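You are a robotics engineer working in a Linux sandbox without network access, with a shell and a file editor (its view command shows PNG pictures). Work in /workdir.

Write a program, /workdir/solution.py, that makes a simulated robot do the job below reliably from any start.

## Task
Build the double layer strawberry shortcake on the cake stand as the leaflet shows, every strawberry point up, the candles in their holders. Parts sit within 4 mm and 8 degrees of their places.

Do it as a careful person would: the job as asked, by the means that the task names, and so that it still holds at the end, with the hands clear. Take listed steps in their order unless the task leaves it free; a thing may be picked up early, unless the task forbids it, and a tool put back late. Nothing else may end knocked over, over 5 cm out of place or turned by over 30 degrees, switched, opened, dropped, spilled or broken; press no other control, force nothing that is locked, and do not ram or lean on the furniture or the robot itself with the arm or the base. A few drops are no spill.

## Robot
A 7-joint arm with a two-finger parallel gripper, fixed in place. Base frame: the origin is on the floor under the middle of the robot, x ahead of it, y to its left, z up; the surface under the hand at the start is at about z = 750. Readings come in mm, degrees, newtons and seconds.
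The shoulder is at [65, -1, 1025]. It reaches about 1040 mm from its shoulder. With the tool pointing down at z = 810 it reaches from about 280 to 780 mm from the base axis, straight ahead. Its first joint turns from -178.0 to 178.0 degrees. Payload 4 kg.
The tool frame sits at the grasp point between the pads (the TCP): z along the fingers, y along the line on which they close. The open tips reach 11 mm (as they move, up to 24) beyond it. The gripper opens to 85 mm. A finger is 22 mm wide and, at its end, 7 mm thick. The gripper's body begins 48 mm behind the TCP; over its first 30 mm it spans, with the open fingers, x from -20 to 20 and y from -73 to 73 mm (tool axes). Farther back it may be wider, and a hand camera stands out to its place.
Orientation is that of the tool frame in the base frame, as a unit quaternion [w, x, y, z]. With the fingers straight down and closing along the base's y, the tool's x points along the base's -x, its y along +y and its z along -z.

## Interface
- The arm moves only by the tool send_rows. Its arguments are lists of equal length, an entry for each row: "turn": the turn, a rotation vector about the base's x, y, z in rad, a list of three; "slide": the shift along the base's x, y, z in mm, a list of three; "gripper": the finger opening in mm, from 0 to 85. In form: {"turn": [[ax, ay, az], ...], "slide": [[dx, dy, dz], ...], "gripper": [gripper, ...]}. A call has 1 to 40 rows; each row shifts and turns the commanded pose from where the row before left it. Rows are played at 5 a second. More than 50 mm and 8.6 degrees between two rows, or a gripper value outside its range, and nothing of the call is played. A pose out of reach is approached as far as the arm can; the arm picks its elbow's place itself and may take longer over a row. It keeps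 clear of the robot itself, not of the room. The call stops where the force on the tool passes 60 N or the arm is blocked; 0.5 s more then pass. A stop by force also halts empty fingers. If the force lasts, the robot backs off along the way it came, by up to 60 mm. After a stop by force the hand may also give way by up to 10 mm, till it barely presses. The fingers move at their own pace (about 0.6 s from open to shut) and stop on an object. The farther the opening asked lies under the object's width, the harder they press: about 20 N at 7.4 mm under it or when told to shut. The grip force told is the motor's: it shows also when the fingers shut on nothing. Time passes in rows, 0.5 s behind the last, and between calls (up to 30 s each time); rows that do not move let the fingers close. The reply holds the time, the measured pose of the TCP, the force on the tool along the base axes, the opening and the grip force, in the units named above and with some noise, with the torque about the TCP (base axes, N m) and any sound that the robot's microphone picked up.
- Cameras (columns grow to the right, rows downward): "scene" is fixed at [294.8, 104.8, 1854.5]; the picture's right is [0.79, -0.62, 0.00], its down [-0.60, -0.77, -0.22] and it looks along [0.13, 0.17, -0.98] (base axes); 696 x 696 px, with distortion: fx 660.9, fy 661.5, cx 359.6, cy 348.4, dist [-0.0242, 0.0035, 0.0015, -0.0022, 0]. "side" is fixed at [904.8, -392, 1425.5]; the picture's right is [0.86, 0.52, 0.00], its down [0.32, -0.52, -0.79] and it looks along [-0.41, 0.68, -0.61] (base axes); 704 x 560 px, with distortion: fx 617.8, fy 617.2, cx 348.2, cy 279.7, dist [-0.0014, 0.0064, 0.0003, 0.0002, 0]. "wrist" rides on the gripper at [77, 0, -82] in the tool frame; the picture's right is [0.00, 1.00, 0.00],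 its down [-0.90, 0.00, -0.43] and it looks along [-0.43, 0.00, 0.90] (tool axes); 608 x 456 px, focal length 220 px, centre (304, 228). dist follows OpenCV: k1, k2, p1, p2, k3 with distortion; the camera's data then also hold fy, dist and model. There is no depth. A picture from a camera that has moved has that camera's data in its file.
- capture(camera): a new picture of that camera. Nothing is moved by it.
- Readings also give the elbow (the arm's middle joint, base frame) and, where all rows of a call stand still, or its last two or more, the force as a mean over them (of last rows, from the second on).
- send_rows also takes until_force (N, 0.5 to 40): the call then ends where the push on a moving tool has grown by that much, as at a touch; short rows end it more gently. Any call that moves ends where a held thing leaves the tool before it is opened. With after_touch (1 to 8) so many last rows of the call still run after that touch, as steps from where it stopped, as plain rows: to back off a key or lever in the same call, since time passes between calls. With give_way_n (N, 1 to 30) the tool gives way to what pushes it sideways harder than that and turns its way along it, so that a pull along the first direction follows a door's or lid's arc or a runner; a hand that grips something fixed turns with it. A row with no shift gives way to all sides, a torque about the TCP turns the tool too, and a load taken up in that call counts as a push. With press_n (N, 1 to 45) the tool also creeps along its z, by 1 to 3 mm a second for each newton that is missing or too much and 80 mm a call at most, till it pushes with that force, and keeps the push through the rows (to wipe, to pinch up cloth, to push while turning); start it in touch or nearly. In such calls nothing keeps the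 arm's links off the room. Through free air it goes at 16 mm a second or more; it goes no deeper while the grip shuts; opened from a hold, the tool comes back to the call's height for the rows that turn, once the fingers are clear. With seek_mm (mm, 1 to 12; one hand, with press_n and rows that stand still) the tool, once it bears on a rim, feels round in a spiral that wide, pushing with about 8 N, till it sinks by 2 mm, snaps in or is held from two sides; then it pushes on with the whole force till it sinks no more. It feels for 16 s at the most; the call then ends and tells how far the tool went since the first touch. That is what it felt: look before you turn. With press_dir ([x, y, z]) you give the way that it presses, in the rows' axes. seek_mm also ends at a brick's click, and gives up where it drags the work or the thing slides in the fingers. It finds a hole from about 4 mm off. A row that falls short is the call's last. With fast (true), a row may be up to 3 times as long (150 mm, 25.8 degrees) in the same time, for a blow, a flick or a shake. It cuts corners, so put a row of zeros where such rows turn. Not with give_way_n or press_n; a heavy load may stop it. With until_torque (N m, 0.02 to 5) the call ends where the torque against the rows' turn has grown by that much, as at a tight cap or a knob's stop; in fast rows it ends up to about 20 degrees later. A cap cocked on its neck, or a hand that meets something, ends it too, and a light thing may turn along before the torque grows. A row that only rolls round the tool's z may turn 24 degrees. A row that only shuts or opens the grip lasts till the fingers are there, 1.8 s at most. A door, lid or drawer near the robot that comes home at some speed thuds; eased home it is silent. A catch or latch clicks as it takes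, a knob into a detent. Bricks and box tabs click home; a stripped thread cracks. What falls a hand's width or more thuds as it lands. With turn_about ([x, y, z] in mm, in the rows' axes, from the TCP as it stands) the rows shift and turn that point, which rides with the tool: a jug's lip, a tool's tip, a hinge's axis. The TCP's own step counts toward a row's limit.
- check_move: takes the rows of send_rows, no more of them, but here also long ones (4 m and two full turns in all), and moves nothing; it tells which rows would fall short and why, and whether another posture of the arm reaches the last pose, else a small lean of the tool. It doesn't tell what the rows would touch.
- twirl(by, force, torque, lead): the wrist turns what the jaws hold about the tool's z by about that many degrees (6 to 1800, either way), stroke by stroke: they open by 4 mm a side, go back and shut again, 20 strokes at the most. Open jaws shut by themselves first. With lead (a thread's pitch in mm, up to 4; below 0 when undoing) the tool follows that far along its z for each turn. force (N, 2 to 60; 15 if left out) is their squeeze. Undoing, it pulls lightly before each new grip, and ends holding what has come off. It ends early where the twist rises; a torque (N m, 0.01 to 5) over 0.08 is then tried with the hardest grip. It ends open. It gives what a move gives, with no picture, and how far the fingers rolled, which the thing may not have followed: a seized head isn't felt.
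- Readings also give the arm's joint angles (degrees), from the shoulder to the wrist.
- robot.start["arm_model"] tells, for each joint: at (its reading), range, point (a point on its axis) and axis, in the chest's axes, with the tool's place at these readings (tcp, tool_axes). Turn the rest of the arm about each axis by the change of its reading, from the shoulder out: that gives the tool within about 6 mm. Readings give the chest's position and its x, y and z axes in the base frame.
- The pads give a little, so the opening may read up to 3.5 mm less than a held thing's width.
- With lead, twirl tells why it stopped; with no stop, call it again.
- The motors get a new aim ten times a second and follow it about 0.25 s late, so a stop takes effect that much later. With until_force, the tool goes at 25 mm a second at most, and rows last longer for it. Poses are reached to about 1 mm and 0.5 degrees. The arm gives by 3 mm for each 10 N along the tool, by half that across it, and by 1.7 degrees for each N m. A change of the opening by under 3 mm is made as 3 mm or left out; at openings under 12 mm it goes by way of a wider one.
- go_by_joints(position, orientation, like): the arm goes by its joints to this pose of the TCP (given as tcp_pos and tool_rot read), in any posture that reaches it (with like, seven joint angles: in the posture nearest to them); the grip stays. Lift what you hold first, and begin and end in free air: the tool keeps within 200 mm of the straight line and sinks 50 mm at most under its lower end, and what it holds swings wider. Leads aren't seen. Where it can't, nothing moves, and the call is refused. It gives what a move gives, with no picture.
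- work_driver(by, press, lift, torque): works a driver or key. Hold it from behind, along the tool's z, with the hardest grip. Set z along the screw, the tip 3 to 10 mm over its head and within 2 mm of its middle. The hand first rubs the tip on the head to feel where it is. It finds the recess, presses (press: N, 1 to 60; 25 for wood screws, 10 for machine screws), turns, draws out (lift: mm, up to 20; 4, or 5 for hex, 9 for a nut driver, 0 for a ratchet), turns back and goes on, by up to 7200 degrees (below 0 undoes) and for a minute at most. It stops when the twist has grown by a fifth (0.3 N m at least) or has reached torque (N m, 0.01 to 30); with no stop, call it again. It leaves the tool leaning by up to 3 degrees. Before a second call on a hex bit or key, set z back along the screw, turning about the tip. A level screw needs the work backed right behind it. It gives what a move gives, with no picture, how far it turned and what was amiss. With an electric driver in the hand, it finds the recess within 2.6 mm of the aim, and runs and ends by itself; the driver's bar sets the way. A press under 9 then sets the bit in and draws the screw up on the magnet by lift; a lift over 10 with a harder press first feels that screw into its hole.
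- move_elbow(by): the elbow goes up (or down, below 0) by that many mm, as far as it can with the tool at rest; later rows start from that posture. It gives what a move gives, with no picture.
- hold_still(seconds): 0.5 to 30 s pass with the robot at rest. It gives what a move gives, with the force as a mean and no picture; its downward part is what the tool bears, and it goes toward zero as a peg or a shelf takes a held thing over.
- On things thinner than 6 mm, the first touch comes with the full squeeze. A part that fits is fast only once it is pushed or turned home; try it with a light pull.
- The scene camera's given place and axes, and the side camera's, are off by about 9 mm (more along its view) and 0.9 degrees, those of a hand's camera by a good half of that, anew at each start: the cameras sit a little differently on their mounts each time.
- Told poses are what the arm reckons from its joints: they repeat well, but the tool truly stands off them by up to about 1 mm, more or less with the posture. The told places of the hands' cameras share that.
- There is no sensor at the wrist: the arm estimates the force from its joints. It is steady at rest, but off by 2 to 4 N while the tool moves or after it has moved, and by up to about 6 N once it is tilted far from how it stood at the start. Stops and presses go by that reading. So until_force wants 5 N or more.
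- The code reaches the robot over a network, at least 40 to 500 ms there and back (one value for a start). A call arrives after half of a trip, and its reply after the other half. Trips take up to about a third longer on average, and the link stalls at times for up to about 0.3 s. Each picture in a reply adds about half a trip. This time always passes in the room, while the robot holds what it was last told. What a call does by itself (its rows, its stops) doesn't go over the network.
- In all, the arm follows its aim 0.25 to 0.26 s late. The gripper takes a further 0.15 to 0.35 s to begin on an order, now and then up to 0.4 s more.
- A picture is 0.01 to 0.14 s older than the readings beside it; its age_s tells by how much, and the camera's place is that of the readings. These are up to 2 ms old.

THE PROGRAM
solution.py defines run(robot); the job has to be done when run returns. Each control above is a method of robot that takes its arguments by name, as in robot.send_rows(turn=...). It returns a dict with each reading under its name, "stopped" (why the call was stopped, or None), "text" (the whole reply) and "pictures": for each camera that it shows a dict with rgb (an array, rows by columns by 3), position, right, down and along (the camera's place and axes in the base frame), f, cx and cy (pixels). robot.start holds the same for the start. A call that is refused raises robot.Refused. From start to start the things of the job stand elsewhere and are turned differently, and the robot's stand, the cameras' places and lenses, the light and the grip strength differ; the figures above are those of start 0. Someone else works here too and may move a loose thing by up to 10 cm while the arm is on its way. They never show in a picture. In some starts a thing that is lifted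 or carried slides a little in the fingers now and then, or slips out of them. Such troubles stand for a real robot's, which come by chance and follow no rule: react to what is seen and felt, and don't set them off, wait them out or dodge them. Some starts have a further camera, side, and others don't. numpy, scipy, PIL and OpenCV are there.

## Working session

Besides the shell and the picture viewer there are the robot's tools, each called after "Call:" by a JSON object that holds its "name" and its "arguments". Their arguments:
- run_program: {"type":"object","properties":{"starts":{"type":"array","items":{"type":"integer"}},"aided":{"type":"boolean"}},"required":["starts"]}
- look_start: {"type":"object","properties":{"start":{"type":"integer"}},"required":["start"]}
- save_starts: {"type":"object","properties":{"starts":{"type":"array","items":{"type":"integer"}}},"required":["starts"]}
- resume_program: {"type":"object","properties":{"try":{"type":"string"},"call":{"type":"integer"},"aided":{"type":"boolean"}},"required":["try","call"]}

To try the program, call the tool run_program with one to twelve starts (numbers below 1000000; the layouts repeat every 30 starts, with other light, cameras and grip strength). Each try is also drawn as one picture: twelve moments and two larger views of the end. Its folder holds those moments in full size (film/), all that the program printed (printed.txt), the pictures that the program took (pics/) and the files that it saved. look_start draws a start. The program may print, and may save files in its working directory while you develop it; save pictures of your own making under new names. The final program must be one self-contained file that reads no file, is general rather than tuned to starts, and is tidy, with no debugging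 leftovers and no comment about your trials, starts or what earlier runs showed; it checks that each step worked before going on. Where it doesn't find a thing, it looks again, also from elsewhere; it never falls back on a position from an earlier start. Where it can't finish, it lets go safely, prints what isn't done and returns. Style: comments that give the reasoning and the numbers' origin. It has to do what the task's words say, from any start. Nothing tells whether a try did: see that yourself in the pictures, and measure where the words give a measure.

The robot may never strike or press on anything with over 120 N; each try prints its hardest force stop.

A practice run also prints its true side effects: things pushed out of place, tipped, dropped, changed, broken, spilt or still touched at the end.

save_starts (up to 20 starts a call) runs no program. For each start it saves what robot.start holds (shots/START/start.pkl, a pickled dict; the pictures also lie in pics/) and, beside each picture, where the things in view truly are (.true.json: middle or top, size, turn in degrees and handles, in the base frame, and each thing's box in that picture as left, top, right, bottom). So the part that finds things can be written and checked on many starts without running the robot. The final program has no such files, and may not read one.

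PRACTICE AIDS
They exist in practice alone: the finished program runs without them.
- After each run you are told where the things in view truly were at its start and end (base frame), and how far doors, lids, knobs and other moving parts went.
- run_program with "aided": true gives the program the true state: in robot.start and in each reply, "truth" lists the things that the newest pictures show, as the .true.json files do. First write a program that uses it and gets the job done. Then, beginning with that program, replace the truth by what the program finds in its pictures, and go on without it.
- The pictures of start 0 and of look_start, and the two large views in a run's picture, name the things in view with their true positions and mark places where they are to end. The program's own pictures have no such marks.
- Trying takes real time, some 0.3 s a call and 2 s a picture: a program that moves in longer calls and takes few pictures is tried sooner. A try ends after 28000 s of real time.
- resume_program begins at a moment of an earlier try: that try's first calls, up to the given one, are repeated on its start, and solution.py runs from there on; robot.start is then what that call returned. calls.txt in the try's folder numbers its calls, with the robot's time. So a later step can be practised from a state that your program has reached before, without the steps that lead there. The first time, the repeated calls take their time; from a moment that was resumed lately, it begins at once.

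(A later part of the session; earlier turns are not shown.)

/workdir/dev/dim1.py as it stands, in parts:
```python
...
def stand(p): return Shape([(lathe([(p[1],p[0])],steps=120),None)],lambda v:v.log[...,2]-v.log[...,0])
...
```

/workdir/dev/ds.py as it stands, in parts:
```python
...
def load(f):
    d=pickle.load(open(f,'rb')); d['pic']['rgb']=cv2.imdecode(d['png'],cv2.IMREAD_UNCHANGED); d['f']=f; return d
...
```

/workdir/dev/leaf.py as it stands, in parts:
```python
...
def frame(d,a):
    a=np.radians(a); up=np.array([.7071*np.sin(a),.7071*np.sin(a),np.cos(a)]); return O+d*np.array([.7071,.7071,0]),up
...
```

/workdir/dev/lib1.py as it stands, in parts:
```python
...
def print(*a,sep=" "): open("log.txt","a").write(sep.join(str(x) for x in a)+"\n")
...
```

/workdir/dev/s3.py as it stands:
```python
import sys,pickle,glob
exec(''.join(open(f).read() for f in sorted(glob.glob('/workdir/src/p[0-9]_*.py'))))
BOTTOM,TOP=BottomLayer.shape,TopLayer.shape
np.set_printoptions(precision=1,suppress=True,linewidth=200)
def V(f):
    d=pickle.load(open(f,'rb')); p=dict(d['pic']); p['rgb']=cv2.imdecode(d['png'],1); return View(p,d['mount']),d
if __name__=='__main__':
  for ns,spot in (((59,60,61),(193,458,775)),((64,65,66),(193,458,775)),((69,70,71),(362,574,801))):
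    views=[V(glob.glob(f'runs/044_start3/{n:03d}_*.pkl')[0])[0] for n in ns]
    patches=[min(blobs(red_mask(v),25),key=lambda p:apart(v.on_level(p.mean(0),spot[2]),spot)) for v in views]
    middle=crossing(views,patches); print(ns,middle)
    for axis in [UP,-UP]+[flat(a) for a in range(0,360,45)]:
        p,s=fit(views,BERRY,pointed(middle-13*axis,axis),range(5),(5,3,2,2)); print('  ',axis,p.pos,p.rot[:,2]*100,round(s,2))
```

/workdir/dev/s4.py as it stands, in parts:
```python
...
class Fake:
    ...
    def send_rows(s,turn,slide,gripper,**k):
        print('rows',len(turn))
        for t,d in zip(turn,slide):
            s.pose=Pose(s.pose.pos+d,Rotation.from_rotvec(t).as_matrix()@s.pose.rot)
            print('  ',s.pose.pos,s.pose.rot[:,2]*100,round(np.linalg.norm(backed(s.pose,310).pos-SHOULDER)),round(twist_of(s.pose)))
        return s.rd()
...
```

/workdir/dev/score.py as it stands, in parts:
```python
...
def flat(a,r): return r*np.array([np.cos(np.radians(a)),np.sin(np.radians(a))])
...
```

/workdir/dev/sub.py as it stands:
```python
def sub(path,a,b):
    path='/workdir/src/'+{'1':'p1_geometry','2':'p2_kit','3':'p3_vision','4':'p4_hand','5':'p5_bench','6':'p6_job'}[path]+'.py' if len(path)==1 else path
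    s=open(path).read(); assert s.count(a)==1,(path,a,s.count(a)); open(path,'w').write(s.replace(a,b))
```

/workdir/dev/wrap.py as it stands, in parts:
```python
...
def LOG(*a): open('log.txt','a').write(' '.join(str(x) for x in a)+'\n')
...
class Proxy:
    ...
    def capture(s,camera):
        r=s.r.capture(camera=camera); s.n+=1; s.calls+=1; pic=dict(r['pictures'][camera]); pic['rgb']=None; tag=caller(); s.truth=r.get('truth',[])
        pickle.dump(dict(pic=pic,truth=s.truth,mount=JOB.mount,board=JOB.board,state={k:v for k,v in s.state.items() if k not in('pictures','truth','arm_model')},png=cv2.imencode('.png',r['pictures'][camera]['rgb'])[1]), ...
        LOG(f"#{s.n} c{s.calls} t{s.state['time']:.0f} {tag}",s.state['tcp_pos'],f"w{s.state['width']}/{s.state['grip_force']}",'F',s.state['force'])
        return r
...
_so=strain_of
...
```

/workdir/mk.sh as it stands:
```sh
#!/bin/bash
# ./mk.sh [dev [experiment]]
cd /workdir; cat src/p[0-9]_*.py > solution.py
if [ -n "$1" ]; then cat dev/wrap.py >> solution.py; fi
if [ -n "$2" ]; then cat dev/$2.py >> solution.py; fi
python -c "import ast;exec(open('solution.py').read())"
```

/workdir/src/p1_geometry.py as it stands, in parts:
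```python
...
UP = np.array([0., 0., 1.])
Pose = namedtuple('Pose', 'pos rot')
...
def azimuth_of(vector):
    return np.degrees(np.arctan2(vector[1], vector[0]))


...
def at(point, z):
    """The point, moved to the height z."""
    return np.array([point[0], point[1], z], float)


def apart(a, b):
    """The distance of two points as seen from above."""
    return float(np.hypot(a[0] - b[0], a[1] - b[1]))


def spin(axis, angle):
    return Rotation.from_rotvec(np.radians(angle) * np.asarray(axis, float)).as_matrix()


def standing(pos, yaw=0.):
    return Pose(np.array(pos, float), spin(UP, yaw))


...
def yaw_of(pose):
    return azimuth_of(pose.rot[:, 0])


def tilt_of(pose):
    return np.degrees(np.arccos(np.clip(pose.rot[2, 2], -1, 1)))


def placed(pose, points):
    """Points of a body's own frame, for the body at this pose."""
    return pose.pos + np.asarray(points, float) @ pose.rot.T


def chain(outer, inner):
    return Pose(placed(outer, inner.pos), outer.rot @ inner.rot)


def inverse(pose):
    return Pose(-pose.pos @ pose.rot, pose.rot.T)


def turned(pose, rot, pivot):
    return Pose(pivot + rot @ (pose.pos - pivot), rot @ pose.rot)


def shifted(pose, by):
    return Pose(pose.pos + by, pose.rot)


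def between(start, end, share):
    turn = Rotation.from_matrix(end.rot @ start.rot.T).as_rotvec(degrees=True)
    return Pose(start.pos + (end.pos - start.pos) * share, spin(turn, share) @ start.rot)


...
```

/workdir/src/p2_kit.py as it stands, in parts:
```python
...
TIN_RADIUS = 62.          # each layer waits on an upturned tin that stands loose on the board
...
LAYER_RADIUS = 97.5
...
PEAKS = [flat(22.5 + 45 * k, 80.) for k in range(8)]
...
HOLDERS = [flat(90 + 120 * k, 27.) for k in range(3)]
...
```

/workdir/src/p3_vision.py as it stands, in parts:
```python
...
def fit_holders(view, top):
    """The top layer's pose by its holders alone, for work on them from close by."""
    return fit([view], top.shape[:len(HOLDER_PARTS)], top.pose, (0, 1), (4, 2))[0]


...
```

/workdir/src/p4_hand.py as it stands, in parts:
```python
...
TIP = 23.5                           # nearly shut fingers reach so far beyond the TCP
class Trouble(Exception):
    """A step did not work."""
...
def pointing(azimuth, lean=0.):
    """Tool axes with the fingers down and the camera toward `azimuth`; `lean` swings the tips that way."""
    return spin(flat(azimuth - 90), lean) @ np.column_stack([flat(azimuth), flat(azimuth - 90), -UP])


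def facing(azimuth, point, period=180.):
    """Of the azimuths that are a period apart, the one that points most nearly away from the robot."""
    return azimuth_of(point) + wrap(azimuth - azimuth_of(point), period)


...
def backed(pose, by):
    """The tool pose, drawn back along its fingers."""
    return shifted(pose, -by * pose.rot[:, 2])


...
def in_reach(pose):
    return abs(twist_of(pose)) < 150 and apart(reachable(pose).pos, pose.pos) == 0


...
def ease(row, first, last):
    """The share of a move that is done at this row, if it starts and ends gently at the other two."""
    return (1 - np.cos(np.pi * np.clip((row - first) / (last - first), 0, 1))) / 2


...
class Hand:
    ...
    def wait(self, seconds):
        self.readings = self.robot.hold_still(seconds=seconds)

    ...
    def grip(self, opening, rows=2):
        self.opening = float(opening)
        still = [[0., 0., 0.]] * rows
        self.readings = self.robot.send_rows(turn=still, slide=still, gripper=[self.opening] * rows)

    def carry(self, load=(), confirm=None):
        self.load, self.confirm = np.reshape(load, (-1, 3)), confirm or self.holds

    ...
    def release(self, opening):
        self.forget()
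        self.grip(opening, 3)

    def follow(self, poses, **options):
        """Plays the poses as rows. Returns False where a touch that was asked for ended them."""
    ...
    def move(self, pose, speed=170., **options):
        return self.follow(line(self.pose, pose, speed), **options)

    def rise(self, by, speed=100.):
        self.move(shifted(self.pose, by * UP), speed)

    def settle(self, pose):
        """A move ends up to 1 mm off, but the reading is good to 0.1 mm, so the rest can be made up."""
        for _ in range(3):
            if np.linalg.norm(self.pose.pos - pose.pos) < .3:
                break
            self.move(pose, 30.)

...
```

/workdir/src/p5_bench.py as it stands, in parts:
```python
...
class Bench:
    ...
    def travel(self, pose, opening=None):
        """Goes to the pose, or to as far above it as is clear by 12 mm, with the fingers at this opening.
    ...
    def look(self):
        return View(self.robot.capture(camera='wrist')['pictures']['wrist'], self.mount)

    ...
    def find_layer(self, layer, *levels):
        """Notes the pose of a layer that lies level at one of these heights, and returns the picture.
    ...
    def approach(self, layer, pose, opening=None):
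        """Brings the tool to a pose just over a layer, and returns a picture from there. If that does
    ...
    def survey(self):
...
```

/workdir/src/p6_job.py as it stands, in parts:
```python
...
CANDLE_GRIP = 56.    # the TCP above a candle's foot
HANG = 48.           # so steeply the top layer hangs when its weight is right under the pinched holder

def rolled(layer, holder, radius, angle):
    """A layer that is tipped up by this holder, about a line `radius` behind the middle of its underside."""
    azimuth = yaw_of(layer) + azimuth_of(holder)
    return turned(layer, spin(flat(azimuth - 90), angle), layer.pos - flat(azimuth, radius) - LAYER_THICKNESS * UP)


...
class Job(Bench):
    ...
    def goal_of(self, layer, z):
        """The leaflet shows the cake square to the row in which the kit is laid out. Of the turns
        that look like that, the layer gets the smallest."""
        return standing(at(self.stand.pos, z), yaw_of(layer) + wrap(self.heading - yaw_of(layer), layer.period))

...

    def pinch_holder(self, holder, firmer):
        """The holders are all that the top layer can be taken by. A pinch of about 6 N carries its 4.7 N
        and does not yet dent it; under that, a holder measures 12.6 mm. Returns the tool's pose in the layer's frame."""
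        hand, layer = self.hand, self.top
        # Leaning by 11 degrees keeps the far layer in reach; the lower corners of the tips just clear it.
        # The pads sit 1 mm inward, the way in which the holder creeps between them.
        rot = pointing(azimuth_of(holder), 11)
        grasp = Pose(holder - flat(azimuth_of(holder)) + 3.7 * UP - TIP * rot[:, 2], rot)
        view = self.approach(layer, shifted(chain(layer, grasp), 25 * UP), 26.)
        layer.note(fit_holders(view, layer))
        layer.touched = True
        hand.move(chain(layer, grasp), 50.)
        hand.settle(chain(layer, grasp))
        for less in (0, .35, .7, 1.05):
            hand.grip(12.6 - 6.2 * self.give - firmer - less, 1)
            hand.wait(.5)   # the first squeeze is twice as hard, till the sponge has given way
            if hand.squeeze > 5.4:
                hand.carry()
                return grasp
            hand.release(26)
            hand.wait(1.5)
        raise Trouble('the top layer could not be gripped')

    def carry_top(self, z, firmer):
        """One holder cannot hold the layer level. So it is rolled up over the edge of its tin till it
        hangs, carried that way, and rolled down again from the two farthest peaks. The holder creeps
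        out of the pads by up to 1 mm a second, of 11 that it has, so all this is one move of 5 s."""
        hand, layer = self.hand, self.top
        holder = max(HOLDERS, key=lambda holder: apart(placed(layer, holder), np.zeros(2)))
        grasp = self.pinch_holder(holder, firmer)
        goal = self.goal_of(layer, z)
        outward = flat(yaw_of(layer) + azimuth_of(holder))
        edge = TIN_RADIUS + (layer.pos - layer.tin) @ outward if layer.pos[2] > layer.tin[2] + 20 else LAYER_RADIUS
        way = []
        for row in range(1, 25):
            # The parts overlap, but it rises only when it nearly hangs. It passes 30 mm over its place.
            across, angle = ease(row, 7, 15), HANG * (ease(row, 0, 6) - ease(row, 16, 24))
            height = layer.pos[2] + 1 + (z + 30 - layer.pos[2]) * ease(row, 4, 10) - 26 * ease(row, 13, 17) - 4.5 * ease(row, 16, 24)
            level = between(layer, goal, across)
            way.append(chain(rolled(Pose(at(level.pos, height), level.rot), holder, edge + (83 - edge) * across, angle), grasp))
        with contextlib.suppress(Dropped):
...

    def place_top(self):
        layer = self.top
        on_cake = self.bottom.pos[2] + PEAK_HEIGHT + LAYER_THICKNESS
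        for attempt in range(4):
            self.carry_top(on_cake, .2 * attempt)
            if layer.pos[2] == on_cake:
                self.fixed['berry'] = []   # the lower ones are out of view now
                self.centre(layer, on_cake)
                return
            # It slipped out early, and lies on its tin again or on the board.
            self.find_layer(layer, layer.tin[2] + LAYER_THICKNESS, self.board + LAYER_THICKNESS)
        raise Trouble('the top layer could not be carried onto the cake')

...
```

```bash
cd /workdir && cat > dev/g14.py <<'E'

def experiment(robot):
    job=Job(robot); hand=job.hand; job.survey()
    layer=job.bottom
    peak=min(PEAKS,key=lambda p:apart(placed(layer,p),job.stand.pos))
    azimuth = facing(yaw_of(layer) + azimuth_of(peak), placed(layer, peak))
    grasp = chain(layer,Pose(peak + (TIP + 2.3) * UP, pointing(azimuth - yaw_of(layer))))
    job.travel(shifted(grasp,50*UP),40.); hand.move(grasp,60.)
    for opening in (25.5, 19): hand.grip(opening, 8)
    job.give=np.clip((hand.width - hand.opening) / hand.squeeze, .17, .5)
    LOG('trial k',round(1/job.give,1),hand.width,hand.squeeze)
    hand.release(40); hand.rise(45)
    layer=job.top
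    E=lambda n:[ease(k+1,0,n) for k in range(n)]
    for trial in range(2):
        holder = max(HOLDERS, key=lambda holder: apart(placed(layer, holder), np.zeros(2)))
        az=facing(yaw_of(layer)+azimuth_of(holder)+90,placed(layer,holder))-yaw_of(layer)
        for lean in range(0,25):
            rot = pointing(az, lean)
            grasp = Pose(holder + (1.6+11*np.sin(np.radians(lean))) * UP - TIP * rot[:, 2], rot)
            if in_reach(chain(layer,grasp)) and in_reach(shifted(chain(layer,grasp),25*UP)): break
        view = job.approach(layer, shifted(chain(layer, grasp), 25 * UP), 26.)
        layer.note(fit_holders(view, layer)); layer.touched = True
        hand.move(chain(layer, grasp), 50.); hand.settle(chain(layer, grasp))
        outward = flat(yaw_of(layer) + azimuth_of(holder))
        def note():
            job.look(); T=[t for t in robot.truth if t['name']=='top sponge layer']
            L=chain(hand.pose,inverse(grasp)); r=f" t{hand.readings['time']-t0:.1f} {hand.width}/{hand.squeeze}"
            if T:
                d=T[0]['tilt']-tilt_of(L); R=spin(flat(azimuth_of(outward)-90),d)@L.rot
                h=np.array(T[0]['centre'])+R@(holder+12*UP+9*UP); s=(h-placed(L,holder+9*UP))
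                r+=f" [ax {s@L.rot[:,2]:.0f} out {s@(L.rot@flat(azimuth_of(holder))):.0f} side {s@(L.rot@flat(azimuth_of(holder)+90)):.0f} rot {d:.0f}]"
            return r
        hand.grip(12.6-6.2*job.give,1); o=f'lean {lean} {hand.opening:.1f}>{hand.width}/{hand.squeeze}'
        hand.wait(.5); o+=f' {hand.width}/{hand.squeeze} |'
        edge = TIN_RADIUS + (layer.pos - layer.tin) @ outward
        up = [chain(shifted(rolled(layer, holder, edge, 44 * s), (min(1, 4 * s) + 10 * max(0, 3 * s - 2) ** 2) * UP),grasp) for s in E(10)]
        def play(poses):
            steps=list(zip([hand.pose]+poses,poses))
            hand.readings=robot.send_rows(turn=[Rotation.from_matrix(b.rot @ a.rot.T).as_rotvec().tolist() for a, b in steps],slide=[(b.pos - a.pos).tolist() for a, b in steps], gripper=[hand.opening] * len(steps))
        t0=hand.readings['time']; o+=note()
        play(up); o+=note()
        for k in range(6):
            if hand.squeeze<1: break
            end=shifted(turned(up[-1],spin(UP,15*(k%2==0)),up[-1].pos),20*(k%2==0)*UP)
            play([between(hand.pose,end,s) for s in E(4)]); o+=note()
            if k==0: robot.capture(camera='scene')
        if hand.squeeze>1:
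            play(up[::-1]+[shifted(chain(layer,grasp),1*UP)]*2); o+=' down'+note()
        hand.release(30); hand.wait(1.5); hand.move(backed(hand.pose, 30), 60.)
        before=layer.pos
        try: view=job.find_layer(layer,layer.pos[2])
        except Trouble:
            LOG('trial',o,'LOST'); return
        LOG('trial',o,f'sq {100*(3-np.trace(_so(view,layer))):.1f} moved',layer.pos-before)
E
./mk.sh dev g14
```

```text
(no output)
```

Call:
{"name": "run_program", "arguments": {"starts": [30,40,43,91,100,45], "aided": true}}

```text
start 30: the program ran to its end; ended at 173 s after 95 calls; force stops 0; side effects: none; picture: runs/074_start30/film.png
truly, at the start (base frame, mm): cake stand middle [547.0, 365.0, 777.0], turned -45.0 degrees; bottom sponge layer middle [363.0, 584.0, 825.0], turned -35.0 degrees; top sponge layer middle [767.0, 181.0, 816.0], turned -35.0 degrees; hulled strawberry middle [298.0, 349.0, 777.0], turned -45.0 degrees; hulled strawberry middle [319.0, 421.0, 777.0], turned 2.0 degrees; hulled strawberry middle [244.0, 397.0, 777.0], turned 49.0 degrees; hulled strawberry middle [268.0, 471.0, 777.0], turned 96.0 degrees; hulled strawberry middle [197.0, 451.0, 777.0], turned 143.0 degrees; hulled strawberry middle [212.0, 518.0, 777.0], turned -170.0 degrees; hulled strawberry middle [148.0, 504.0, 777.0], turned -123.0 degrees; hulled strawberry middle [530.0, 114.0, 777.0], turned -76.0 degrees; hulled strawberry middle [600.0, 133.0, 777.0], turned -29.0 degrees; hulled strawberry middle [585.0, 67.0, 777.0], turned 18.0 degrees; hulled strawberry middle [650.0, 81.0, 777.0], turned 65.0 degrees; hulled strawberry middle [633.0, 14.0, 777.0], turned 112.0 degrees; hulled strawberry middle [705.0, 34.0,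 777.0], turned 159.0 degrees
truly, at the end (base frame, mm): cake stand middle [547.0, 365.0, 777.0], turned -45.0 degrees; bottom sponge layer middle [364.0, 584.0, 825.0], turned -35.0 degrees; top sponge layer middle [767.0, 182.0, 816.0], turned -32.0 degrees; hulled strawberry middle [298.0, 349.0, 777.0], turned -45.0 degrees; hulled strawberry middle [319.0, 421.0, 777.0], turned 2.0 degrees; hulled strawberry middle [244.0, 397.0, 777.0], turned 49.0 degrees; hulled strawberry middle [268.0, 471.0, 777.0], turned 96.0 degrees; hulled strawberry middle [197.0, 451.0, 777.0], turned 143.0 degrees; hulled strawberry middle [212.0, 518.0, 777.0], turned -170.0 degrees; hulled strawberry middle [148.0, 504.0, 777.0], turned -123.0 degrees; hulled strawberry middle [530.0, 114.0, 777.0], turned -76.0 degrees; hulled strawberry middle [600.0, 133.0, 777.0], turned -29.0 degrees; hulled strawberry middle [585.0, 67.0, 777.0], turned 18.0 degrees; hulled strawberry middle [650.0, 81.0, 777.0], turned 65.0 degrees; hulled strawberry middle [633.0, 14.0, 777.0], turned 112.0 degrees; hulled strawberry middle [705.0, 34.0, 777.0], turned 159.0 degrees

start 40: the program ran to its end; ended at 202 s after 95 calls; force stops 0; side effects: none; picture: runs/074_start40/film.png
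truly, at the start (base frame, mm): cake stand middle [556.0, 353.0, 777.0], turned -45.0 degrees; bottom sponge layer middle [372.0, 572.0, 825.0], turned -35.0 degrees; top sponge layer middle [775.0, 170.0, 816.0], turned -35.0 degrees; hulled strawberry middle [306.0, 337.0, 777.0], turned -45.0 degrees; hulled strawberry middle [327.0, 409.0, 777.0], turned 2.0 degrees; hulled strawberry middle [252.0, 385.0, 777.0], turned 49.0 degrees; hulled strawberry middle [276.0, 459.0, 777.0], turned 96.0 degrees; hulled strawberry middle [205.0, 439.0, 777.0], turned 143.0 degrees; hulled strawberry middle [221.0, 506.0, 777.0], turned -170.0 degrees; hulled strawberry middle [156.0, 492.0, 777.0], turned -123.0 degrees; hulled strawberry middle [539.0, 103.0, 777.0], turned -76.0 degrees; hulled strawberry middle [609.0, 122.0, 777.0], turned -29.0 degrees; hulled strawberry middle [594.0, 56.0, 777.0], turned 18.0 degrees; hulled strawberry middle [659.0, 70.0, 777.0], turned 65.0 degrees; hulled strawberry middle [643.0, 3.0, 777.0], turned 112.0 degrees; hulled strawberry middle [714.0, 23.0, 777.0], turned 159.0 degrees
truly, at the end (base frame, mm): cake stand middle [556.0, 353.0, 777.0], turned -45.0 degrees; bottom sponge layer middle [371.0, 572.0, 825.0], turned -36.0 degrees; top sponge layer middle [777.0, 170.0, 816.0], turned -32.0 degrees; hulled strawberry middle [306.0, 337.0, 777.0], turned -45.0 degrees; hulled strawberry middle [327.0, 409.0, 777.0], turned 2.0 degrees; hulled strawberry middle [252.0, 385.0, 777.0], turned 49.0 degrees; hulled strawberry middle [276.0, 459.0, 777.0], turned 96.0 degrees; hulled strawberry middle [205.0, 439.0, 777.0], turned 143.0 degrees; hulled strawberry middle [221.0, 506.0, 777.0], turned -170.0 degrees; hulled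 strawberry middle [156.0, 492.0, 777.0], turned -123.0 degrees; hulled strawberry middle [539.0, 103.0, 777.0], turned -76.0 degrees; hulled strawberry middle [609.0, 122.0, 777.0], turned -29.0 degrees; hulled strawberry middle [594.0, 56.0, 777.0], turned 18.0 degrees; hulled strawberry middle [659.0, 70.0, 777.0], turned 65.0 degrees; hulled strawberry middle [643.0, 3.0, 777.0], turned 112.0 degrees; hulled strawberry middle [714.0, 23.0, 777.0], turned 159.0 degrees

start 43: the program ran to its end; ended at 200 s after 95 calls; force stops 0; side effects: none; picture: runs/074_start43/film.png
truly, at the start (base frame, mm): cake stand middle [547.0, 365.0, 777.0], turned -45.0 degrees; bottom sponge layer middle [363.0, 584.0, 825.0], turned -35.0 degrees; top sponge layer middle [767.0, 181.0, 816.0], turned -35.0 degrees; hulled strawberry middle [298.0, 349.0, 777.0], turned -45.0 degrees; hulled strawberry middle [319.0, 421.0, 777.0], turned 2.0 degrees; hulled strawberry middle [244.0, 397.0, 777.0], turned 49.0 degrees; hulled strawberry middle [268.0, 471.0, 777.0], turned 96.0 degrees; hulled strawberry middle [197.0, 451.0, 777.0], turned 143.0 degrees; hulled strawberry middle [212.0, 518.0, 777.0], turned -170.0 degrees; hulled strawberry middle [148.0, 504.0, 777.0], turned -123.0 degrees; hulled strawberry middle [530.0, 114.0, 777.0], turned -76.0 degrees; hulled strawberry middle [600.0, 133.0, 777.0], turned -29.0 degrees; hulled strawberry middle [585.0, 67.0, 777.0], turned 18.0 degrees; hulled strawberry middle [650.0, 81.0, 777.0], turned 65.0 degrees; hulled strawberry middle [633.0, 14.0, 777.0], turned 112.0 degrees; hulled strawberry middle [705.0, 34.0, 777.0], turned 159.0 degrees
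truly, at the end (base frame, mm): cake stand middle [547.0, 365.0, 777.0], turned -45.0 degrees; bottom sponge layer middle [363.0, 584.0, 825.0], turned -35.0 degrees; top sponge layer middle [767.0, 181.0, 816.0], turned -35.0 degrees; hulled strawberry middle [298.0, 349.0, 777.0], turned -45.0 degrees; hulled strawberry middle [319.0, 421.0, 777.0], turned 2.0 degrees; hulled strawberry middle [244.0, 397.0, 777.0], turned 49.0 degrees; hulled strawberry middle [268.0, 471.0, 777.0], turned 96.0 degrees; hulled strawberry middle [197.0, 451.0, 777.0], turned 143.0 degrees; hulled strawberry middle [212.0, 518.0, 777.0], turned -170.0 degrees; hulled strawberry middle [148.0, 504.0, 777.0], turned -123.0 degrees; hulled strawberry middle [530.0, 114.0, 777.0], turned -76.0 degrees; hulled strawberry middle [600.0, 133.0, 777.0], turned -29.0 degrees; hulled strawberry middle [585.0, 67.0, 777.0], turned 18.0 degrees; hulled strawberry middle [650.0, 81.0, 777.0], turned 65.0 degrees; hulled strawberry middle [633.0, 14.0, 777.0], turned 112.0 degrees; hulled strawberry middle [705.0, 34.0, 777.0], turned 159.0 degrees

start 91: the program ran to its end; ended at 171 s after 95 calls; force stops 0; side effects: none; picture: runs/074_start91/film.png
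truly, at the start (base frame, mm): cake stand middle [544.0, 365.0, 777.0], turned -45.0 degrees; bottom sponge layer middle [361.0, 585.0, 825.0], turned -35.0 degrees; top sponge layer middle [763.0, 181.0, 816.0], turned -35.0 degrees; hulled strawberry middle [295.0, 349.0, 777.0], turned -45.0 degrees; hulled strawberry middle [316.0, 421.0, 777.0], turned 2.0 degrees; hulled strawberry middle [241.0, 397.0, 777.0], turned 49.0 degrees; hulled strawberry middle [265.0, 472.0, 777.0], turned 96.0 degrees; hulled strawberry middle [194.0, 452.0, 777.0], turned 143.0 degrees; hulled strawberry middle [210.0, 519.0, 777.0], turned -170.0 degrees; hulled strawberry middle [145.0, 505.0, 777.0], turned -123.0 degrees; hulled strawberry middle [526.0, 114.0, 777.0], turned -76.0 degrees; hulled strawberry middle [596.0, 133.0, 777.0], turned -29.0 degrees; hulled strawberry middle [581.0, 67.0, 777.0], turned 18.0 degrees; hulled strawberry middle [646.0, 81.0, 777.0], turned 65.0 degrees; hulled strawberry middle [630.0, 14.0, 777.0], turned 112.0 degrees; hulled strawberry middle [701.0, 34.0, 777.0], turned 159.0 degrees
truly, at the end (base frame, mm): cake stand middle [544.0, 365.0, 777.0], turned -45.0 degrees; bottom sponge layer middle [361.0, 584.0, 825.0], turned -35.0 degrees; top sponge layer middle [762.0, 180.0, 816.0], turned -35.0 degrees; hulled strawberry middle [295.0, 349.0, 777.0], turned -45.0 degrees; hulled strawberry middle [316.0, 421.0, 777.0], turned 2.0 degrees; hulled strawberry middle [241.0, 397.0, 777.0], turned 49.0 degrees; hulled strawberry middle [265.0, 472.0, 777.0], turned 96.0 degrees; hulled strawberry middle [194.0, 452.0, 777.0], turned 143.0 degrees; hulled strawberry middle [210.0, 519.0, 777.0], turned -170.0 degrees; hulled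 strawberry middle [145.0, 505.0, 777.0], turned -123.0 degrees; hulled strawberry middle [526.0, 114.0, 777.0], turned -76.0 degrees; hulled strawberry middle [596.0, 133.0, 777.0], turned -29.0 degrees; hulled strawberry middle [581.0, 67.0, 777.0], turned 18.0 degrees; hulled strawberry middle [646.0, 81.0, 777.0], turned 65.0 degrees; hulled strawberry middle [630.0, 14.0, 777.0], turned 112.0 degrees; hulled strawberry middle [701.0, 34.0, 777.0], turned 159.0 degrees

start 100: the program ran to its end; ended at 173 s after 91 calls; force stops 0; side effects: none; picture: runs/074_start100/film.png
truly, at the start (base frame, mm): cake stand middle [556.0, 353.0, 777.0], turned -45.0 degrees; bottom sponge layer middle [372.0, 572.0, 825.0], turned -35.0 degrees; top sponge layer middle [775.0, 170.0, 816.0], turned -35.0 degrees; hulled strawberry middle [306.0, 337.0, 777.0], turned -45.0 degrees; hulled strawberry middle [327.0, 409.0, 777.0], turned 2.0 degrees; hulled strawberry middle [252.0, 385.0, 777.0], turned 49.0 degrees; hulled strawberry middle [276.0, 459.0, 777.0], turned 96.0 degrees; hulled strawberry middle [205.0, 439.0, 777.0], turned 143.0 degrees; hulled strawberry middle [221.0, 506.0, 777.0], turned -170.0 degrees; hulled strawberry middle [156.0, 492.0, 777.0], turned -123.0 degrees; hulled strawberry middle [539.0, 103.0, 777.0], turned -76.0 degrees; hulled strawberry middle [609.0, 122.0, 777.0], turned -29.0 degrees; hulled strawberry middle [594.0, 56.0, 777.0], turned 18.0 degrees; hulled strawberry middle [659.0, 70.0, 777.0], turned 65.0 degrees; hulled strawberry middle [643.0, 3.0, 777.0], turned 112.0 degrees; hulled strawberry middle [714.0, 23.0, 777.0], turned 159.0 degrees
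truly, at the end (base frame, mm): cake stand middle [556.0, 353.0, 777.0], turned -45.0 degrees; bottom sponge layer middle [371.0, 572.0, 825.0], turned -35.0 degrees; top sponge layer middle [775.0, 170.0, 816.0], turned -35.0 degrees; hulled strawberry middle [306.0, 337.0, 777.0], turned -45.0 degrees; hulled strawberry middle [327.0, 409.0, 777.0], turned 2.0 degrees; hulled strawberry middle [252.0, 385.0, 777.0], turned 49.0 degrees; hulled strawberry middle [276.0, 459.0, 777.0], turned 96.0 degrees; hulled strawberry middle [205.0, 439.0, 777.0], turned 143.0 degrees; hulled strawberry middle [221.0, 506.0, 777.0], turned -170.0 degrees; hulled strawberry middle [156.0, 492.0, 777.0], turned -123.0 degrees; hulled strawberry middle [539.0, 103.0, 777.0], turned -76.0 degrees; hulled strawberry middle [609.0, 122.0, 777.0], turned -29.0 degrees; hulled strawberry middle [594.0, 56.0, 777.0], turned 18.0 degrees; hulled strawberry middle [659.0, 70.0, 777.0], turned 65.0 degrees; hulled strawberry middle [643.0, 3.0, 777.0], turned 112.0 degrees; hulled strawberry middle [714.0, 23.0, 777.0], turned 159.0 degrees

start 45: the program ran to its end; ended at 198 s after 91 calls; force stops 0; side effects: none; picture: runs/074_start45/film.png
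truly, at the start (base frame, mm): cake stand middle [541.0, 374.0, 777.0], turned -46.0 degrees; bottom sponge layer middle [361.0, 596.0, 825.0], turned -36.0 degrees; top sponge layer middle [758.0, 186.0, 816.0], turned -36.0 degrees; hulled strawberry middle [291.0, 361.0, 777.0], turned -46.0 degrees; hulled strawberry middle [314.0, 433.0, 777.0], turned 1.0 degrees; hulled strawberry middle [238.0, 410.0, 777.0], turned 48.0 degrees; hulled strawberry middle [263.0, 484.0, 777.0], turned 95.0 degrees; hulled strawberry middle [192.0, 465.0, 777.0], turned 142.0 degrees; hulled strawberry middle [209.0, 532.0, 777.0], turned -171.0 degrees; hulled strawberry middle [144.0, 519.0, 777.0], turned -124.0 degrees; hulled strawberry middle [520.0, 123.0, 777.0], turned -77.0 degrees; hulled strawberry middle [590.0, 141.0, 777.0], turned -30.0 degrees; hulled strawberry middle [574.0, 75.0, 777.0], turned 17.0 degrees; hulled strawberry middle [639.0, 88.0, 777.0], turned 64.0 degrees; hulled strawberry middle [622.0, 21.0, 777.0], turned 111.0 degrees; hulled strawberry middle [693.0, 41.0, 777.0], turned 158.0 degrees
truly, at the end (base frame, mm): cake stand middle [541.0, 374.0, 777.0], turned -46.0 degrees; bottom sponge layer middle [361.0, 596.0, 825.0], turned -36.0 degrees; top sponge layer middle [756.0, 185.0, 816.0], turned -36.0 degrees; hulled strawberry middle [291.0, 361.0, 777.0], turned -46.0 degrees; hulled strawberry middle [314.0, 433.0, 777.0], turned 1.0 degrees; hulled strawberry middle [238.0, 410.0, 777.0], turned 48.0 degrees; hulled strawberry middle [263.0, 484.0, 777.0], turned 95.0 degrees; hulled strawberry middle [192.0, 465.0, 777.0], turned 142.0 degrees; hulled strawberry middle [209.0, 532.0, 777.0], turned -171.0 degrees; hulled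 strawberry middle [144.0, 519.0, 777.0], turned -124.0 degrees; hulled strawberry middle [520.0, 123.0, 777.0], turned -77.0 degrees; hulled strawberry middle [590.0, 141.0, 777.0], turned -30.0 degrees; hulled strawberry middle [574.0, 75.0, 777.0], turned 17.0 degrees; hulled strawberry middle [639.0, 88.0, 777.0], turned 64.0 degrees; hulled strawberry middle [622.0, 21.0, 777.0], turned 111.0 degrees; hulled strawberry middle [693.0, 41.0, 777.0], turned 158.0 degrees
```

```bash
cd /workdir && for f in runs/074_start{30,40,43,45,91,100}; do echo $f; grep trial $f/log.txt | cut -c1-620; done
```

```text
runs/074_start30
trial k 5.2 20.8 9.3
trial lean 10 11.4>13.9/17.4 12.5/10.9 | t0.0 12.5/10.9 [ax -1 out -0 side -0 rot -0] t2.8 12.9/7.6 [ax -1 out 0 side -1 rot 0] t4.5 12.9/7.9 [ax -2 out 0 side -1 rot 1] t6.3 12.9/8.0 [ax -1 out 0 side -1 rot 1] t7.9 12.9/7.8 [ax -1 out 1 side -1 rot 0] t9.4 12.9/7.9 [ax -1 out -0 side -1 rot 1] t11.1 12.9/8.1 [ax -1 out 0 side -1 rot 1] t12.7 12.9/7.4 [ax -1 out -1 side -1 rot 1] down t15.8 12.5/7.2 [ax -3 out 1 side -1 rot -1] sq 0.1 moved [ 1.4 -0.4  0. ]
trial lean 10 11.4>13.9/17.0 12.5/6.6 | t0.0 12.5/6.6 [ax -1 out 1 side -0 rot -0] t2.7 12.9/6.9 [ax -1 out -0 side -1 rot 1] t4.3 12.9/6.6 [ax -2 out 0 side -1 rot 0] t6.0 12.9/6.5 [ax -2 out -0 side -1 rot 1] t7.6 12.9/7.4 [ax -1 out 0 side -1 rot 1] t9.2 12.9/6.3 [ax -2 out 1 side -1 rot -0] t10.7 12.9/7.1 [ax -2 out 0 side -1 rot 0] t12.3 12.9/6.9 [ax -2 out 1 side -1 rot -0] down t15.4 12.9/7.1 [ax -3 out -0 side -0 rot -1] sq 0.1 moved [-0.   0.7  0. ]
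runs/074_start40
trial k 5.9 20.3 9.7
trial lean 12 11.5>14.1/16.1 12.5/9.6 | t0.0 12.5/9.6 [ax -1 out 0 side 0 rot -0] t3.3 12.5/7.3 [ax -1 out 0 side -2 rot 0] t5.5 12.5/7.1 [ax -1 out -1 side -2 rot 0] t8.2 12.5/7.3 [ax -0 out 0 side -1 rot 1] t10.5 12.5/7.2 [ax -2 out 1 side -1 rot -0] t12.7 12.5/7.4 [ax -2 out -0 side -1 rot 0] t14.9 12.5/7.3 [ax -2 out 0 side -1 rot -0] t17.0 12.5/7.3 [ax -2 out 1 side -0 rot 0] down t20.8 12.5/6.9 [ax -3 out -0 side -1 rot -0] sq 1.9 moved [ 1.5 -0.4  0. ]
trial lean 11 11.5>13.6/17.4 12.8/8.3 | t0.0 12.8/8.3 [ax -0 out 0 side -1 rot -0] t3.3 12.5/6.6 [ax -1 out 1 side -1 rot 1] t5.6 12.5/6.8 [ax -1 out 0 side -1 rot 1] t8.4 12.5/6.8 [ax -1 out 0 side -2 rot 1] t10.7 12.5/6.5 [ax -1 out 1 side -1 rot 0] t13.0 12.5/6.8 [ax -2 out -0 side -1 rot 0] t15.1 12.5/7.3 [ax -2 out -0 side -1 rot 0] t17.3 12.5/7.1 [ax -2 out -1 side 0 rot 1] down t21.0 12.5/7.2 [ax -3 out 0 side -2 rot -0] sq 1.9 moved [0.5 0.4 0. ]
runs/074_start43
trial k 4.5 20.9 8.5
trial lean 10 11.2>12.9/11.9 12.5/5.8 | t0.0 12.5/5.8 [ax -0 out -0 side 0 rot -0] t3.2 12.9/7.0 [ax -2 out -0 side -1 rot 0] t6.2 12.9/6.8 [ax -1 out 0 side 0 rot 1] t8.8 12.9/7.2 [ax -1 out 0 side -1 rot 1] t10.9 12.9/6.4 [ax -1 out 1 side -1 rot 0] t12.9 12.9/5.9 [ax -1 out 1 side -1 rot 1] t15.1 12.9/6.2 [ax 1 out 0 side -0 rot 1] t17.2 12.9/6.0 [ax -1 out -0 side -1 rot 1] down t20.9 12.5/6.2 [ax -3 out 0 side -1 rot -0] sq 1.2 moved [ 0.8 -0.   0. ]
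trial lean 10 11.2>14.1/15.0 12.5/10.5 | t0.0 12.5/10.5 [ax -0 out 0 side -0 rot -0] t3.2 12.5/6.3 [ax -1 out 1 side -1 rot 0] t5.5 12.5/6.6 [ax -1 out 1 side -1 rot 1] t8.2 12.5/6.8 [ax -0 out -0 side -0 rot 1] t10.2 12.5/6.2 [ax -1 out 0 side 0 rot 1] t12.3 12.5/6.8 [ax -2 out 0 side -1 rot 1] t14.4 12.5/6.2 [ax -1 out 0 side 0 rot 0] t16.6 12.5/6.1 [ax -1 out 0 side -0 rot 1] down t20.3 12.5/5.9 [ax -3 out -0 side -1 rot -0] sq 2.6 moved [1.2 0.9 0. ]
runs/074_start45
trial k 5.9 20.4 10.4
trial lean 9 11.5>14.1/16.3 12.9/6.7 | t0.0 12.9/6.7 [ax -1 out -2 side 1 rot -0] t3.4 12.9/6.8 [ax -1 out 0 side 1 rot 0] t5.7 12.9/7.0 [ax -2 out -1 side 0 rot 1] t8.5 12.9/7.0 [ax -2 out 1 side 2 rot 0] t10.9 12.9/7.1 [ax -1 out 0 side 1 rot 1] t13.1 12.9/7.4 [ax -2 out -1 side 1 rot 1] t15.3 12.9/6.3 [ax -1 out -0 side 1 rot 0] t17.7 12.9/6.6 [ax -2 out -0 side 1 rot 1] down t21.6 12.9/6.1 [ax -3 out -1 side 1 rot -0] sq 0.0 moved [-0.5 -1.7  0. ]
trial lean 8 11.5>14.1/16.0 12.3/6.6 | t0.0 12.3/6.6 [ax -1 out 0 side 1 rot -0] t3.5 12.9/7.7 [ax -2 out 1 side 1 rot 0] t5.8 12.9/7.8 [ax -2 out 1 side 0 rot 1] t8.6 12.9/8.0 [ax -1 out 1 side 1 rot 1] t10.8 12.9/7.3 [ax -2 out 1 side -0 rot 1] t13.1 12.9/7.1 [ax -2 out 0 side 0 rot 1] t15.3 12.9/7.6 [ax -2 out 0 side 1 rot 1] t17.5 12.9/6.9 [ax -1 out -0 side 1 rot 1] down t21.3 12.9/7.3 [ax -4 out -0 side 1 rot -0] sq 0.1 moved [ 0.2 -1.7  0. ]
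runs/074_start91
trial k 5.9 20.3 10.3
trial lean 9 11.5>14.0/17.9 12.9/7.8 | t0.0 12.9/7.8 [ax -1 out 0 side -1 rot -0] t2.6 12.9/7.0 [ax -0 out -0 side -2 rot 1] t4.0 12.9/7.2 [ax -1 out -1 side -2 rot 1] t5.6 12.9/7.5 [ax 0 out -0 side -1 rot 1] t7.0 12.9/7.5 [ax -1 out -0 side -1 rot 0] t8.5 12.9/7.1 [ax -0 out -0 side -2 rot 1] t10.1 12.9/6.9 [ax -1 out 0 side -2 rot 1] t11.5 12.9/7.6 [ax -1 out -1 side -2 rot 1] down t14.6 12.9/6.4 [ax -3 out -0 side -1 rot -0] sq 0.0 moved [ 0.6 -0.5  0. ]
trial lean 10 11.5>13.3/8.5 12.9/7.2 | t0.0 12.9/7.2 [ax -0 out 0 side -0 rot -0] t2.8 12.9/7.4 [ax -0 out -0 side -0 rot 0] t4.2 12.9/7.4 [ax -1 out -0 side -1 rot 1] t5.9 12.9/7.9 [ax -1 out -1 side -1 rot 1] t7.3 12.9/8.1 [ax -1 out 0 side -1 rot 0] t8.8 12.9/7.5 [ax -0 out -0 side -1 rot 1] t10.2 12.9/6.8 [ax -1 out -1 side -1 rot 1] t12.4 12.9/7.4 [ax -0 out -0 side -1 rot 0] down t15.5 12.9/7.7 [ax -3 out -0 side -1 rot -1] sq 0.0 moved [-0.6 -0.7  0. ]
runs/074_start100
trial k 2.5 22.1 7.8
trial lean 11 10.1>14.5/13.0 12.8/9.4 | t0.0 12.8/9.4 [ax -1 out -0 side -0 rot -0] t3.3 12.4/8.2 [ax -1 out -1 side -1 rot 1] t5.1 12.4/8.7 [ax -1 out 0 side -1 rot 1] t7.1 12.4/7.7 [ax -1 out 0 side -1 rot 0] t8.9 12.4/8.2 [ax -1 out -1 side -1 rot 1] t10.6 12.4/7.8 [ax -1 out 0 side -1 rot 0] t12.5 12.4/7.4 [ax -0 out -1 side -1 rot 1] t14.1 12.4/8.3 [ax -1 out -1 side -1 rot 1] down t17.5 12.4/7.5 [ax -3 out 0 side -2 rot -0] sq 1.6 moved [0.8 1.4 0. ]
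trial lean 11 10.1>14.1/11.7 12.8/8.7 | t0.0 12.8/8.7 [ax -1 out 1 side -2 rot -0] t2.9 12.4/6.8 [ax -0 out 0 side -2 rot 1] t4.6 12.4/7.2 [ax -1 out -0 side -1 rot 1] t6.5 12.4/7.4 [ax 1 out -0 side -1 rot 1] t8.2 12.4/7.4 [ax -2 out -1 side -1 rot -0] t10.1 12.4/7.5 [ax -3 out 0 side -1 rot -1] t11.8 12.4/7.2 [ax -4 out -0 side -0 rot 0] t13.5 12.4/7.5 [ax -4 out 1 side -0 rot -1] down t16.1 9.7/0.1 [ax -12 out -0 side -1 rot -5] sq 1.4 moved [-0.2 -0.6  0. ]
```

```bash
cd /workdir && cat dev/moved2.py | head -30; python dev/moved2.py runs/07[03]_* runs/06[0-9]_* 2>/dev/null | cut -c1-220 | head -60
```

```text
import pickle,glob,sys,numpy as np
from multiprocessing import Pool
def one(r):
    known=[]; out=[]; n=0
    for f in sorted(glob.glob(r+'/[0-9]*.pkl')):
        try: d=pickle.load(open(f,'rb'))
        except Exception: continue
        if not isinstance(d,dict): continue
        n+=1
        for t in d.get('truth') or []:
            c=np.array(t['centre'],float)
            if 'straw' in t['name'] and c[2]<790:
                if all(np.linalg.norm(c-k)>6 for k in known):
                    known.append(c)
                    if len(known)>14 or t['tilt']>5: out.append(f"{c} tilt {t['tilt']} at {f.split('/')[-1][:-4]}")
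    return r[5:]+f' ({n}) '+'; '.join(out) if out else None
with Pool(8) as p: print('\n'.join(x for x in p.map(one,sorted(sys.argv[1:])) if x))
065_start36 (232) [677. 192. 774.] tilt 108 at 178_shows_held; [687. 190. 773.] tilt 115 at 179_shows_held; [634. 249. 773.] tilt 113 at 201_shows_held; [505. 547. 778.] tilt 80 at 222_shows_held; [443. 579. 773.] tilt 1
```

```bash
cd /workdir && cat > dev/moved3.py <<'E'
import pickle,glob,sys,numpy as np
from multiprocessing import Pool
def one(r):
    last={}; out=[]; berries=[]
    for f in sorted(glob.glob(r+'/[0-9]*.pkl')):
        try: d=pickle.load(open(f,'rb'))
        except Exception: continue
        if not isinstance(d,dict): continue
        tag=f.split('/')[-1][:-4]+f" t{d['state']['time']:.0f}"
        for t in d.get('truth') or []:
            c=np.array(t['centre'],float)
            if 'stand' in t['name']:
                if 's' in last and np.linalg.norm(c-last['s'])>8: out.append(f"stand {c-last['s']} at {tag}")
                last['s']=c
            if 'straw' in t['name'] and c[2]<790 and all(np.linalg.norm(c-k)>6 for k in berries):
                berries.append(c)
                if len(berries)>14: out.append(f'berry {c} at {tag}')
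    return r[5:]+' '+'; '.join(out[:3]) if out else None
with Pool(8) as p: print('\n'.join(x for x in p.map(one,sorted(sys.argv[1:])) if x))
E
python dev/moved3.py runs/0[4-7]*_* 2>/dev/null | cut -c1-220 | head -70; grep -c "find_stray" runs/073_*/log.txt
```

```text
044_start3 berry [243. 450. 774.] at 067_put_on_tin t549
060_start7 stand [-63.  -1.   0.] at 002_calibrate_camera t32
061_start17 stand [-22.  56.   0.] at 002_calibrate_camera t31
061_start8 stand [ 22. -51.   0.] at 002_calibrate_camera t30
062_start11 stand [-61. -13.   0.] at 002_calibrate_camera t31
064_start11 stand [-38.  37.   0.] at 002_calibrate_camera t30
065_start36 berry [687. 190. 773.] at 179_shows_held t1412; berry [634. 249. 773.] at 201_shows_held t1572; berry [505. 547. 778.] at 222_shows_held t1710
066_start49 stand [ 47. -22.   0.] at 002_feel_height t30
067_start75 stand [-77.  16.   0.] at 002_feel_height t29
070_start91 stand [-63.  -5.   0.] at 002_feel_height t28
072_start45 stand [-75.  10.   0.] at 002_feel_height t29
073_start133 stand [-66.  15.   0.] at 002_feel_height t27
runs/073_start100/log.txt:1
runs/073_start121/log.txt:1
runs/073_start123/log.txt:0
runs/073_start125/log.txt:0
runs/073_start129/log.txt:1
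runs/073_start133/log.txt:0
runs/073_start136/log.txt:2
runs/073_start30/log.txt:0
runs/073_start40/log.txt:0
runs/073_start43/log.txt:1
runs/073_start79/log.txt:0
runs/073_start91/log.txt:0
```

```bash
cd /workdir && grep -c STOP runs/074_*/log.txt; grep STOP runs/074_*/log.txt | grep -v feel_height | cut -c1-200; python - <<'E'
exec(open('dev/sub.py').read())
s=open('src/p6_job.py').read()
a=s.index('    def pinch_holder'); b=s.index('    def place_top')
new='''    def pinch_holder(self, holder, firmer):
        """The holders are all that the top layer can be taken by. A pinch of about 6 N carries its 4.7 N
        and does not yet dent it; under that, a holder measures 12.6 mm. Returns the tool's pose in the layer's frame."""
        hand, layer = self.hand, self.top
        # The fingers close along the radius. When the layer hangs, the inner pad then bears a part of its
        # weight; were it all left to friction, the holder would creep out.
        azimuth = facing(yaw_of(layer) + azimuth_of(holder) + 90, placed(layer, holder)) - yaw_of(layer)
        for lean in range(8, 25):   # as little as keeps the far layer in reach; the tips' lower corners just clear it
            rot = pointing(azimuth, lean)
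            grasp = Pose(holder + (1.6 + 11 * np.sin(np.radians(lean))) * UP - TIP * rot[:, 2], rot)
            if in_reach(shifted(chain(layer, grasp), 25 * UP)):
                break
        view = self.approach(layer, shifted(chain(layer, grasp), 25 * UP), 26.)
        layer.note(fit_holders(view, layer))
        layer.touched = True
        hand.move(chain(layer, grasp), 50.)
        hand.settle(chain(layer, grasp))
        for less in (0, .35, .7, 1.05):
            hand.grip(12.6 - 5.8 * self.give - firmer - less, 1)
            hand.wait(.5)   # the first squeeze is twice as hard, till the sponge has given way
            if hand.squeeze > 5.4:
                hand.carry()
                return grasp
            hand.release(26)
            hand.wait(1.5)
        raise Trouble('the top layer could not be gripped')

    def carry_top(self, z, firmer):
        """One holder cannot hold the layer level. So it is rolled up over the edge of its tin till it
        hangs, carried that way, and rolled down again from the two farthest peaks, all in one move."""
        hand, layer = self.hand, self.top
        holder = max(HOLDERS, key=lambda holder: apart(placed(layer, holder), np.zeros(2)))
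        grasp = self.pinch_holder(holder, firmer)
        goal = self.goal_of(layer, z)
        outward = flat(yaw_of(layer) + azimuth_of(holder))
        edge = TIN_RADIUS + (layer.pos - layer.tin) @ outward if layer.pos[2] > layer.tin[2] + 20 else LAYER_RADIUS
        way = []
        for phase in np.linspace(0, 24, int(max(apart(layer.pos, goal.pos) / 7.5, 39)))[1:]:   # keeps rows under 45 mm
            # The parts overlap, but it rises only when it nearly hangs. It passes 30 mm over its place.
            across, angle = ease(phase, 7, 15), HANG * (ease(phase, 0, 6) - ease(phase, 16, 24))
            height = layer.pos[2] + 1 + (z + 30 - layer.pos[2]) * ease(phase, 4, 10) - 26 * ease(phase, 13, 17) - 4.5 * ease(phase, 16, 24)
            level = between(layer, goal, across)
            way.append(chain(rolled(Pose(at(level.pos, height), level.rot), holder, edge + (83 - edge) * across, angle), grasp))
        with contextlib.suppress(Dropped):
            hand.follow(way)
        left = chain(hand.pose, inverse(grasp))
        layer.note(standing(at(left.pos, z if apart(left.pos, goal.pos) < 150 else layer.pos[2]), yaw_of(left)))
        hand.release(26)
        hand.wait(1.5)
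        hand.move(backed(hand.pose, 30), 60.)

'''
open('src/p6_job.py','w').write(s[:a]+new+s[b:])
sub('6','HANG = 48.  ','HANG = 46.  ')
E
cat > dev/w1.py <<'E'
exec(open('/workdir/dev/s3.py').read().split("if __name__")[0])
# row sizes of the carry for moved stands
for dx,dy in ((0,0),(-77,16),(-70,70),(70,-70),(-100,0),(0,100),(50,-22)):
    layer=standing([775,170,828],-35); goal=standing([556+dx,353+dy,895],-45); z=895; holder=HOLDERS[0]; edge=62
    azimuth = facing(yaw_of(layer) + azimuth_of(holder) + 90, placed(layer, holder)) - yaw_of(layer)
    for lean in range(8, 25):
        rot = pointing(azimuth, lean)
        grasp = Pose(holder + (1.6 + 11 * np.sin(np.radians(lean))) * UP - TIP * rot[:, 2], rot)
        if in_reach(shifted(chain(layer, grasp), 25 * UP)): break
    way=[chain(layer,grasp)]
    for phase in np.linspace(0, 24, int(max(apart(layer.pos, goal.pos) / 7.5, 39)))[1:]:
        across, angle = ease(phase, 7, 15), HANG * (ease(phase, 0, 6) - ease(phase, 16, 24))
        height = layer.pos[2] + 1 + (z + 30 - layer.pos[2]) * ease(phase, 4, 10) - 26 * ease(phase, 13, 17) - 4.5 * ease(phase, 16, 24)
        level = between(layer, goal, across)
        way.append(chain(rolled(Pose(at(level.pos, height), level.rot), holder, edge + (83 - edge) * across, angle), grasp))
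    print(dx,dy,lean,len(way)-1,max(np.linalg.norm(a.pos-b.pos) for a,b in zip(way,way[1:])).round(1),max(np.degrees(Rotation.from_matrix(b.rot@a.rot.T).magnitude()) for a,b in zip(way,way[1:])).round(1),all(map(in_reach,way)))
E
python dev/w1.py
```

```text
runs/074_start100/log.txt:2
runs/074_start30/log.txt:1
runs/074_start40/log.txt:1
runs/074_start43/log.txt:1
runs/074_start45/log.txt:1
runs/074_start91/log.txt:1
runs/074_start100/log.txt:  STOP play stopped in row 10: the held thing left the tool; the command [784.2, 193.7, 866.9] 9.7 0.1
0 0 12 38 36.4 7.5 True
-77 16 12 46 37.3 6.2 True
-70 70 12 50 36.9 5.8 True
70 -70 12 38 24.3 7.5 True
-100 0 12 48 36.8 6.0 True
0 100 12 46 37.3 6.2 True
50 -22 12 38 30.0 7.5 True
```

```bash
cd /workdir && ./mk.sh dev
```

```text
(no output)
```

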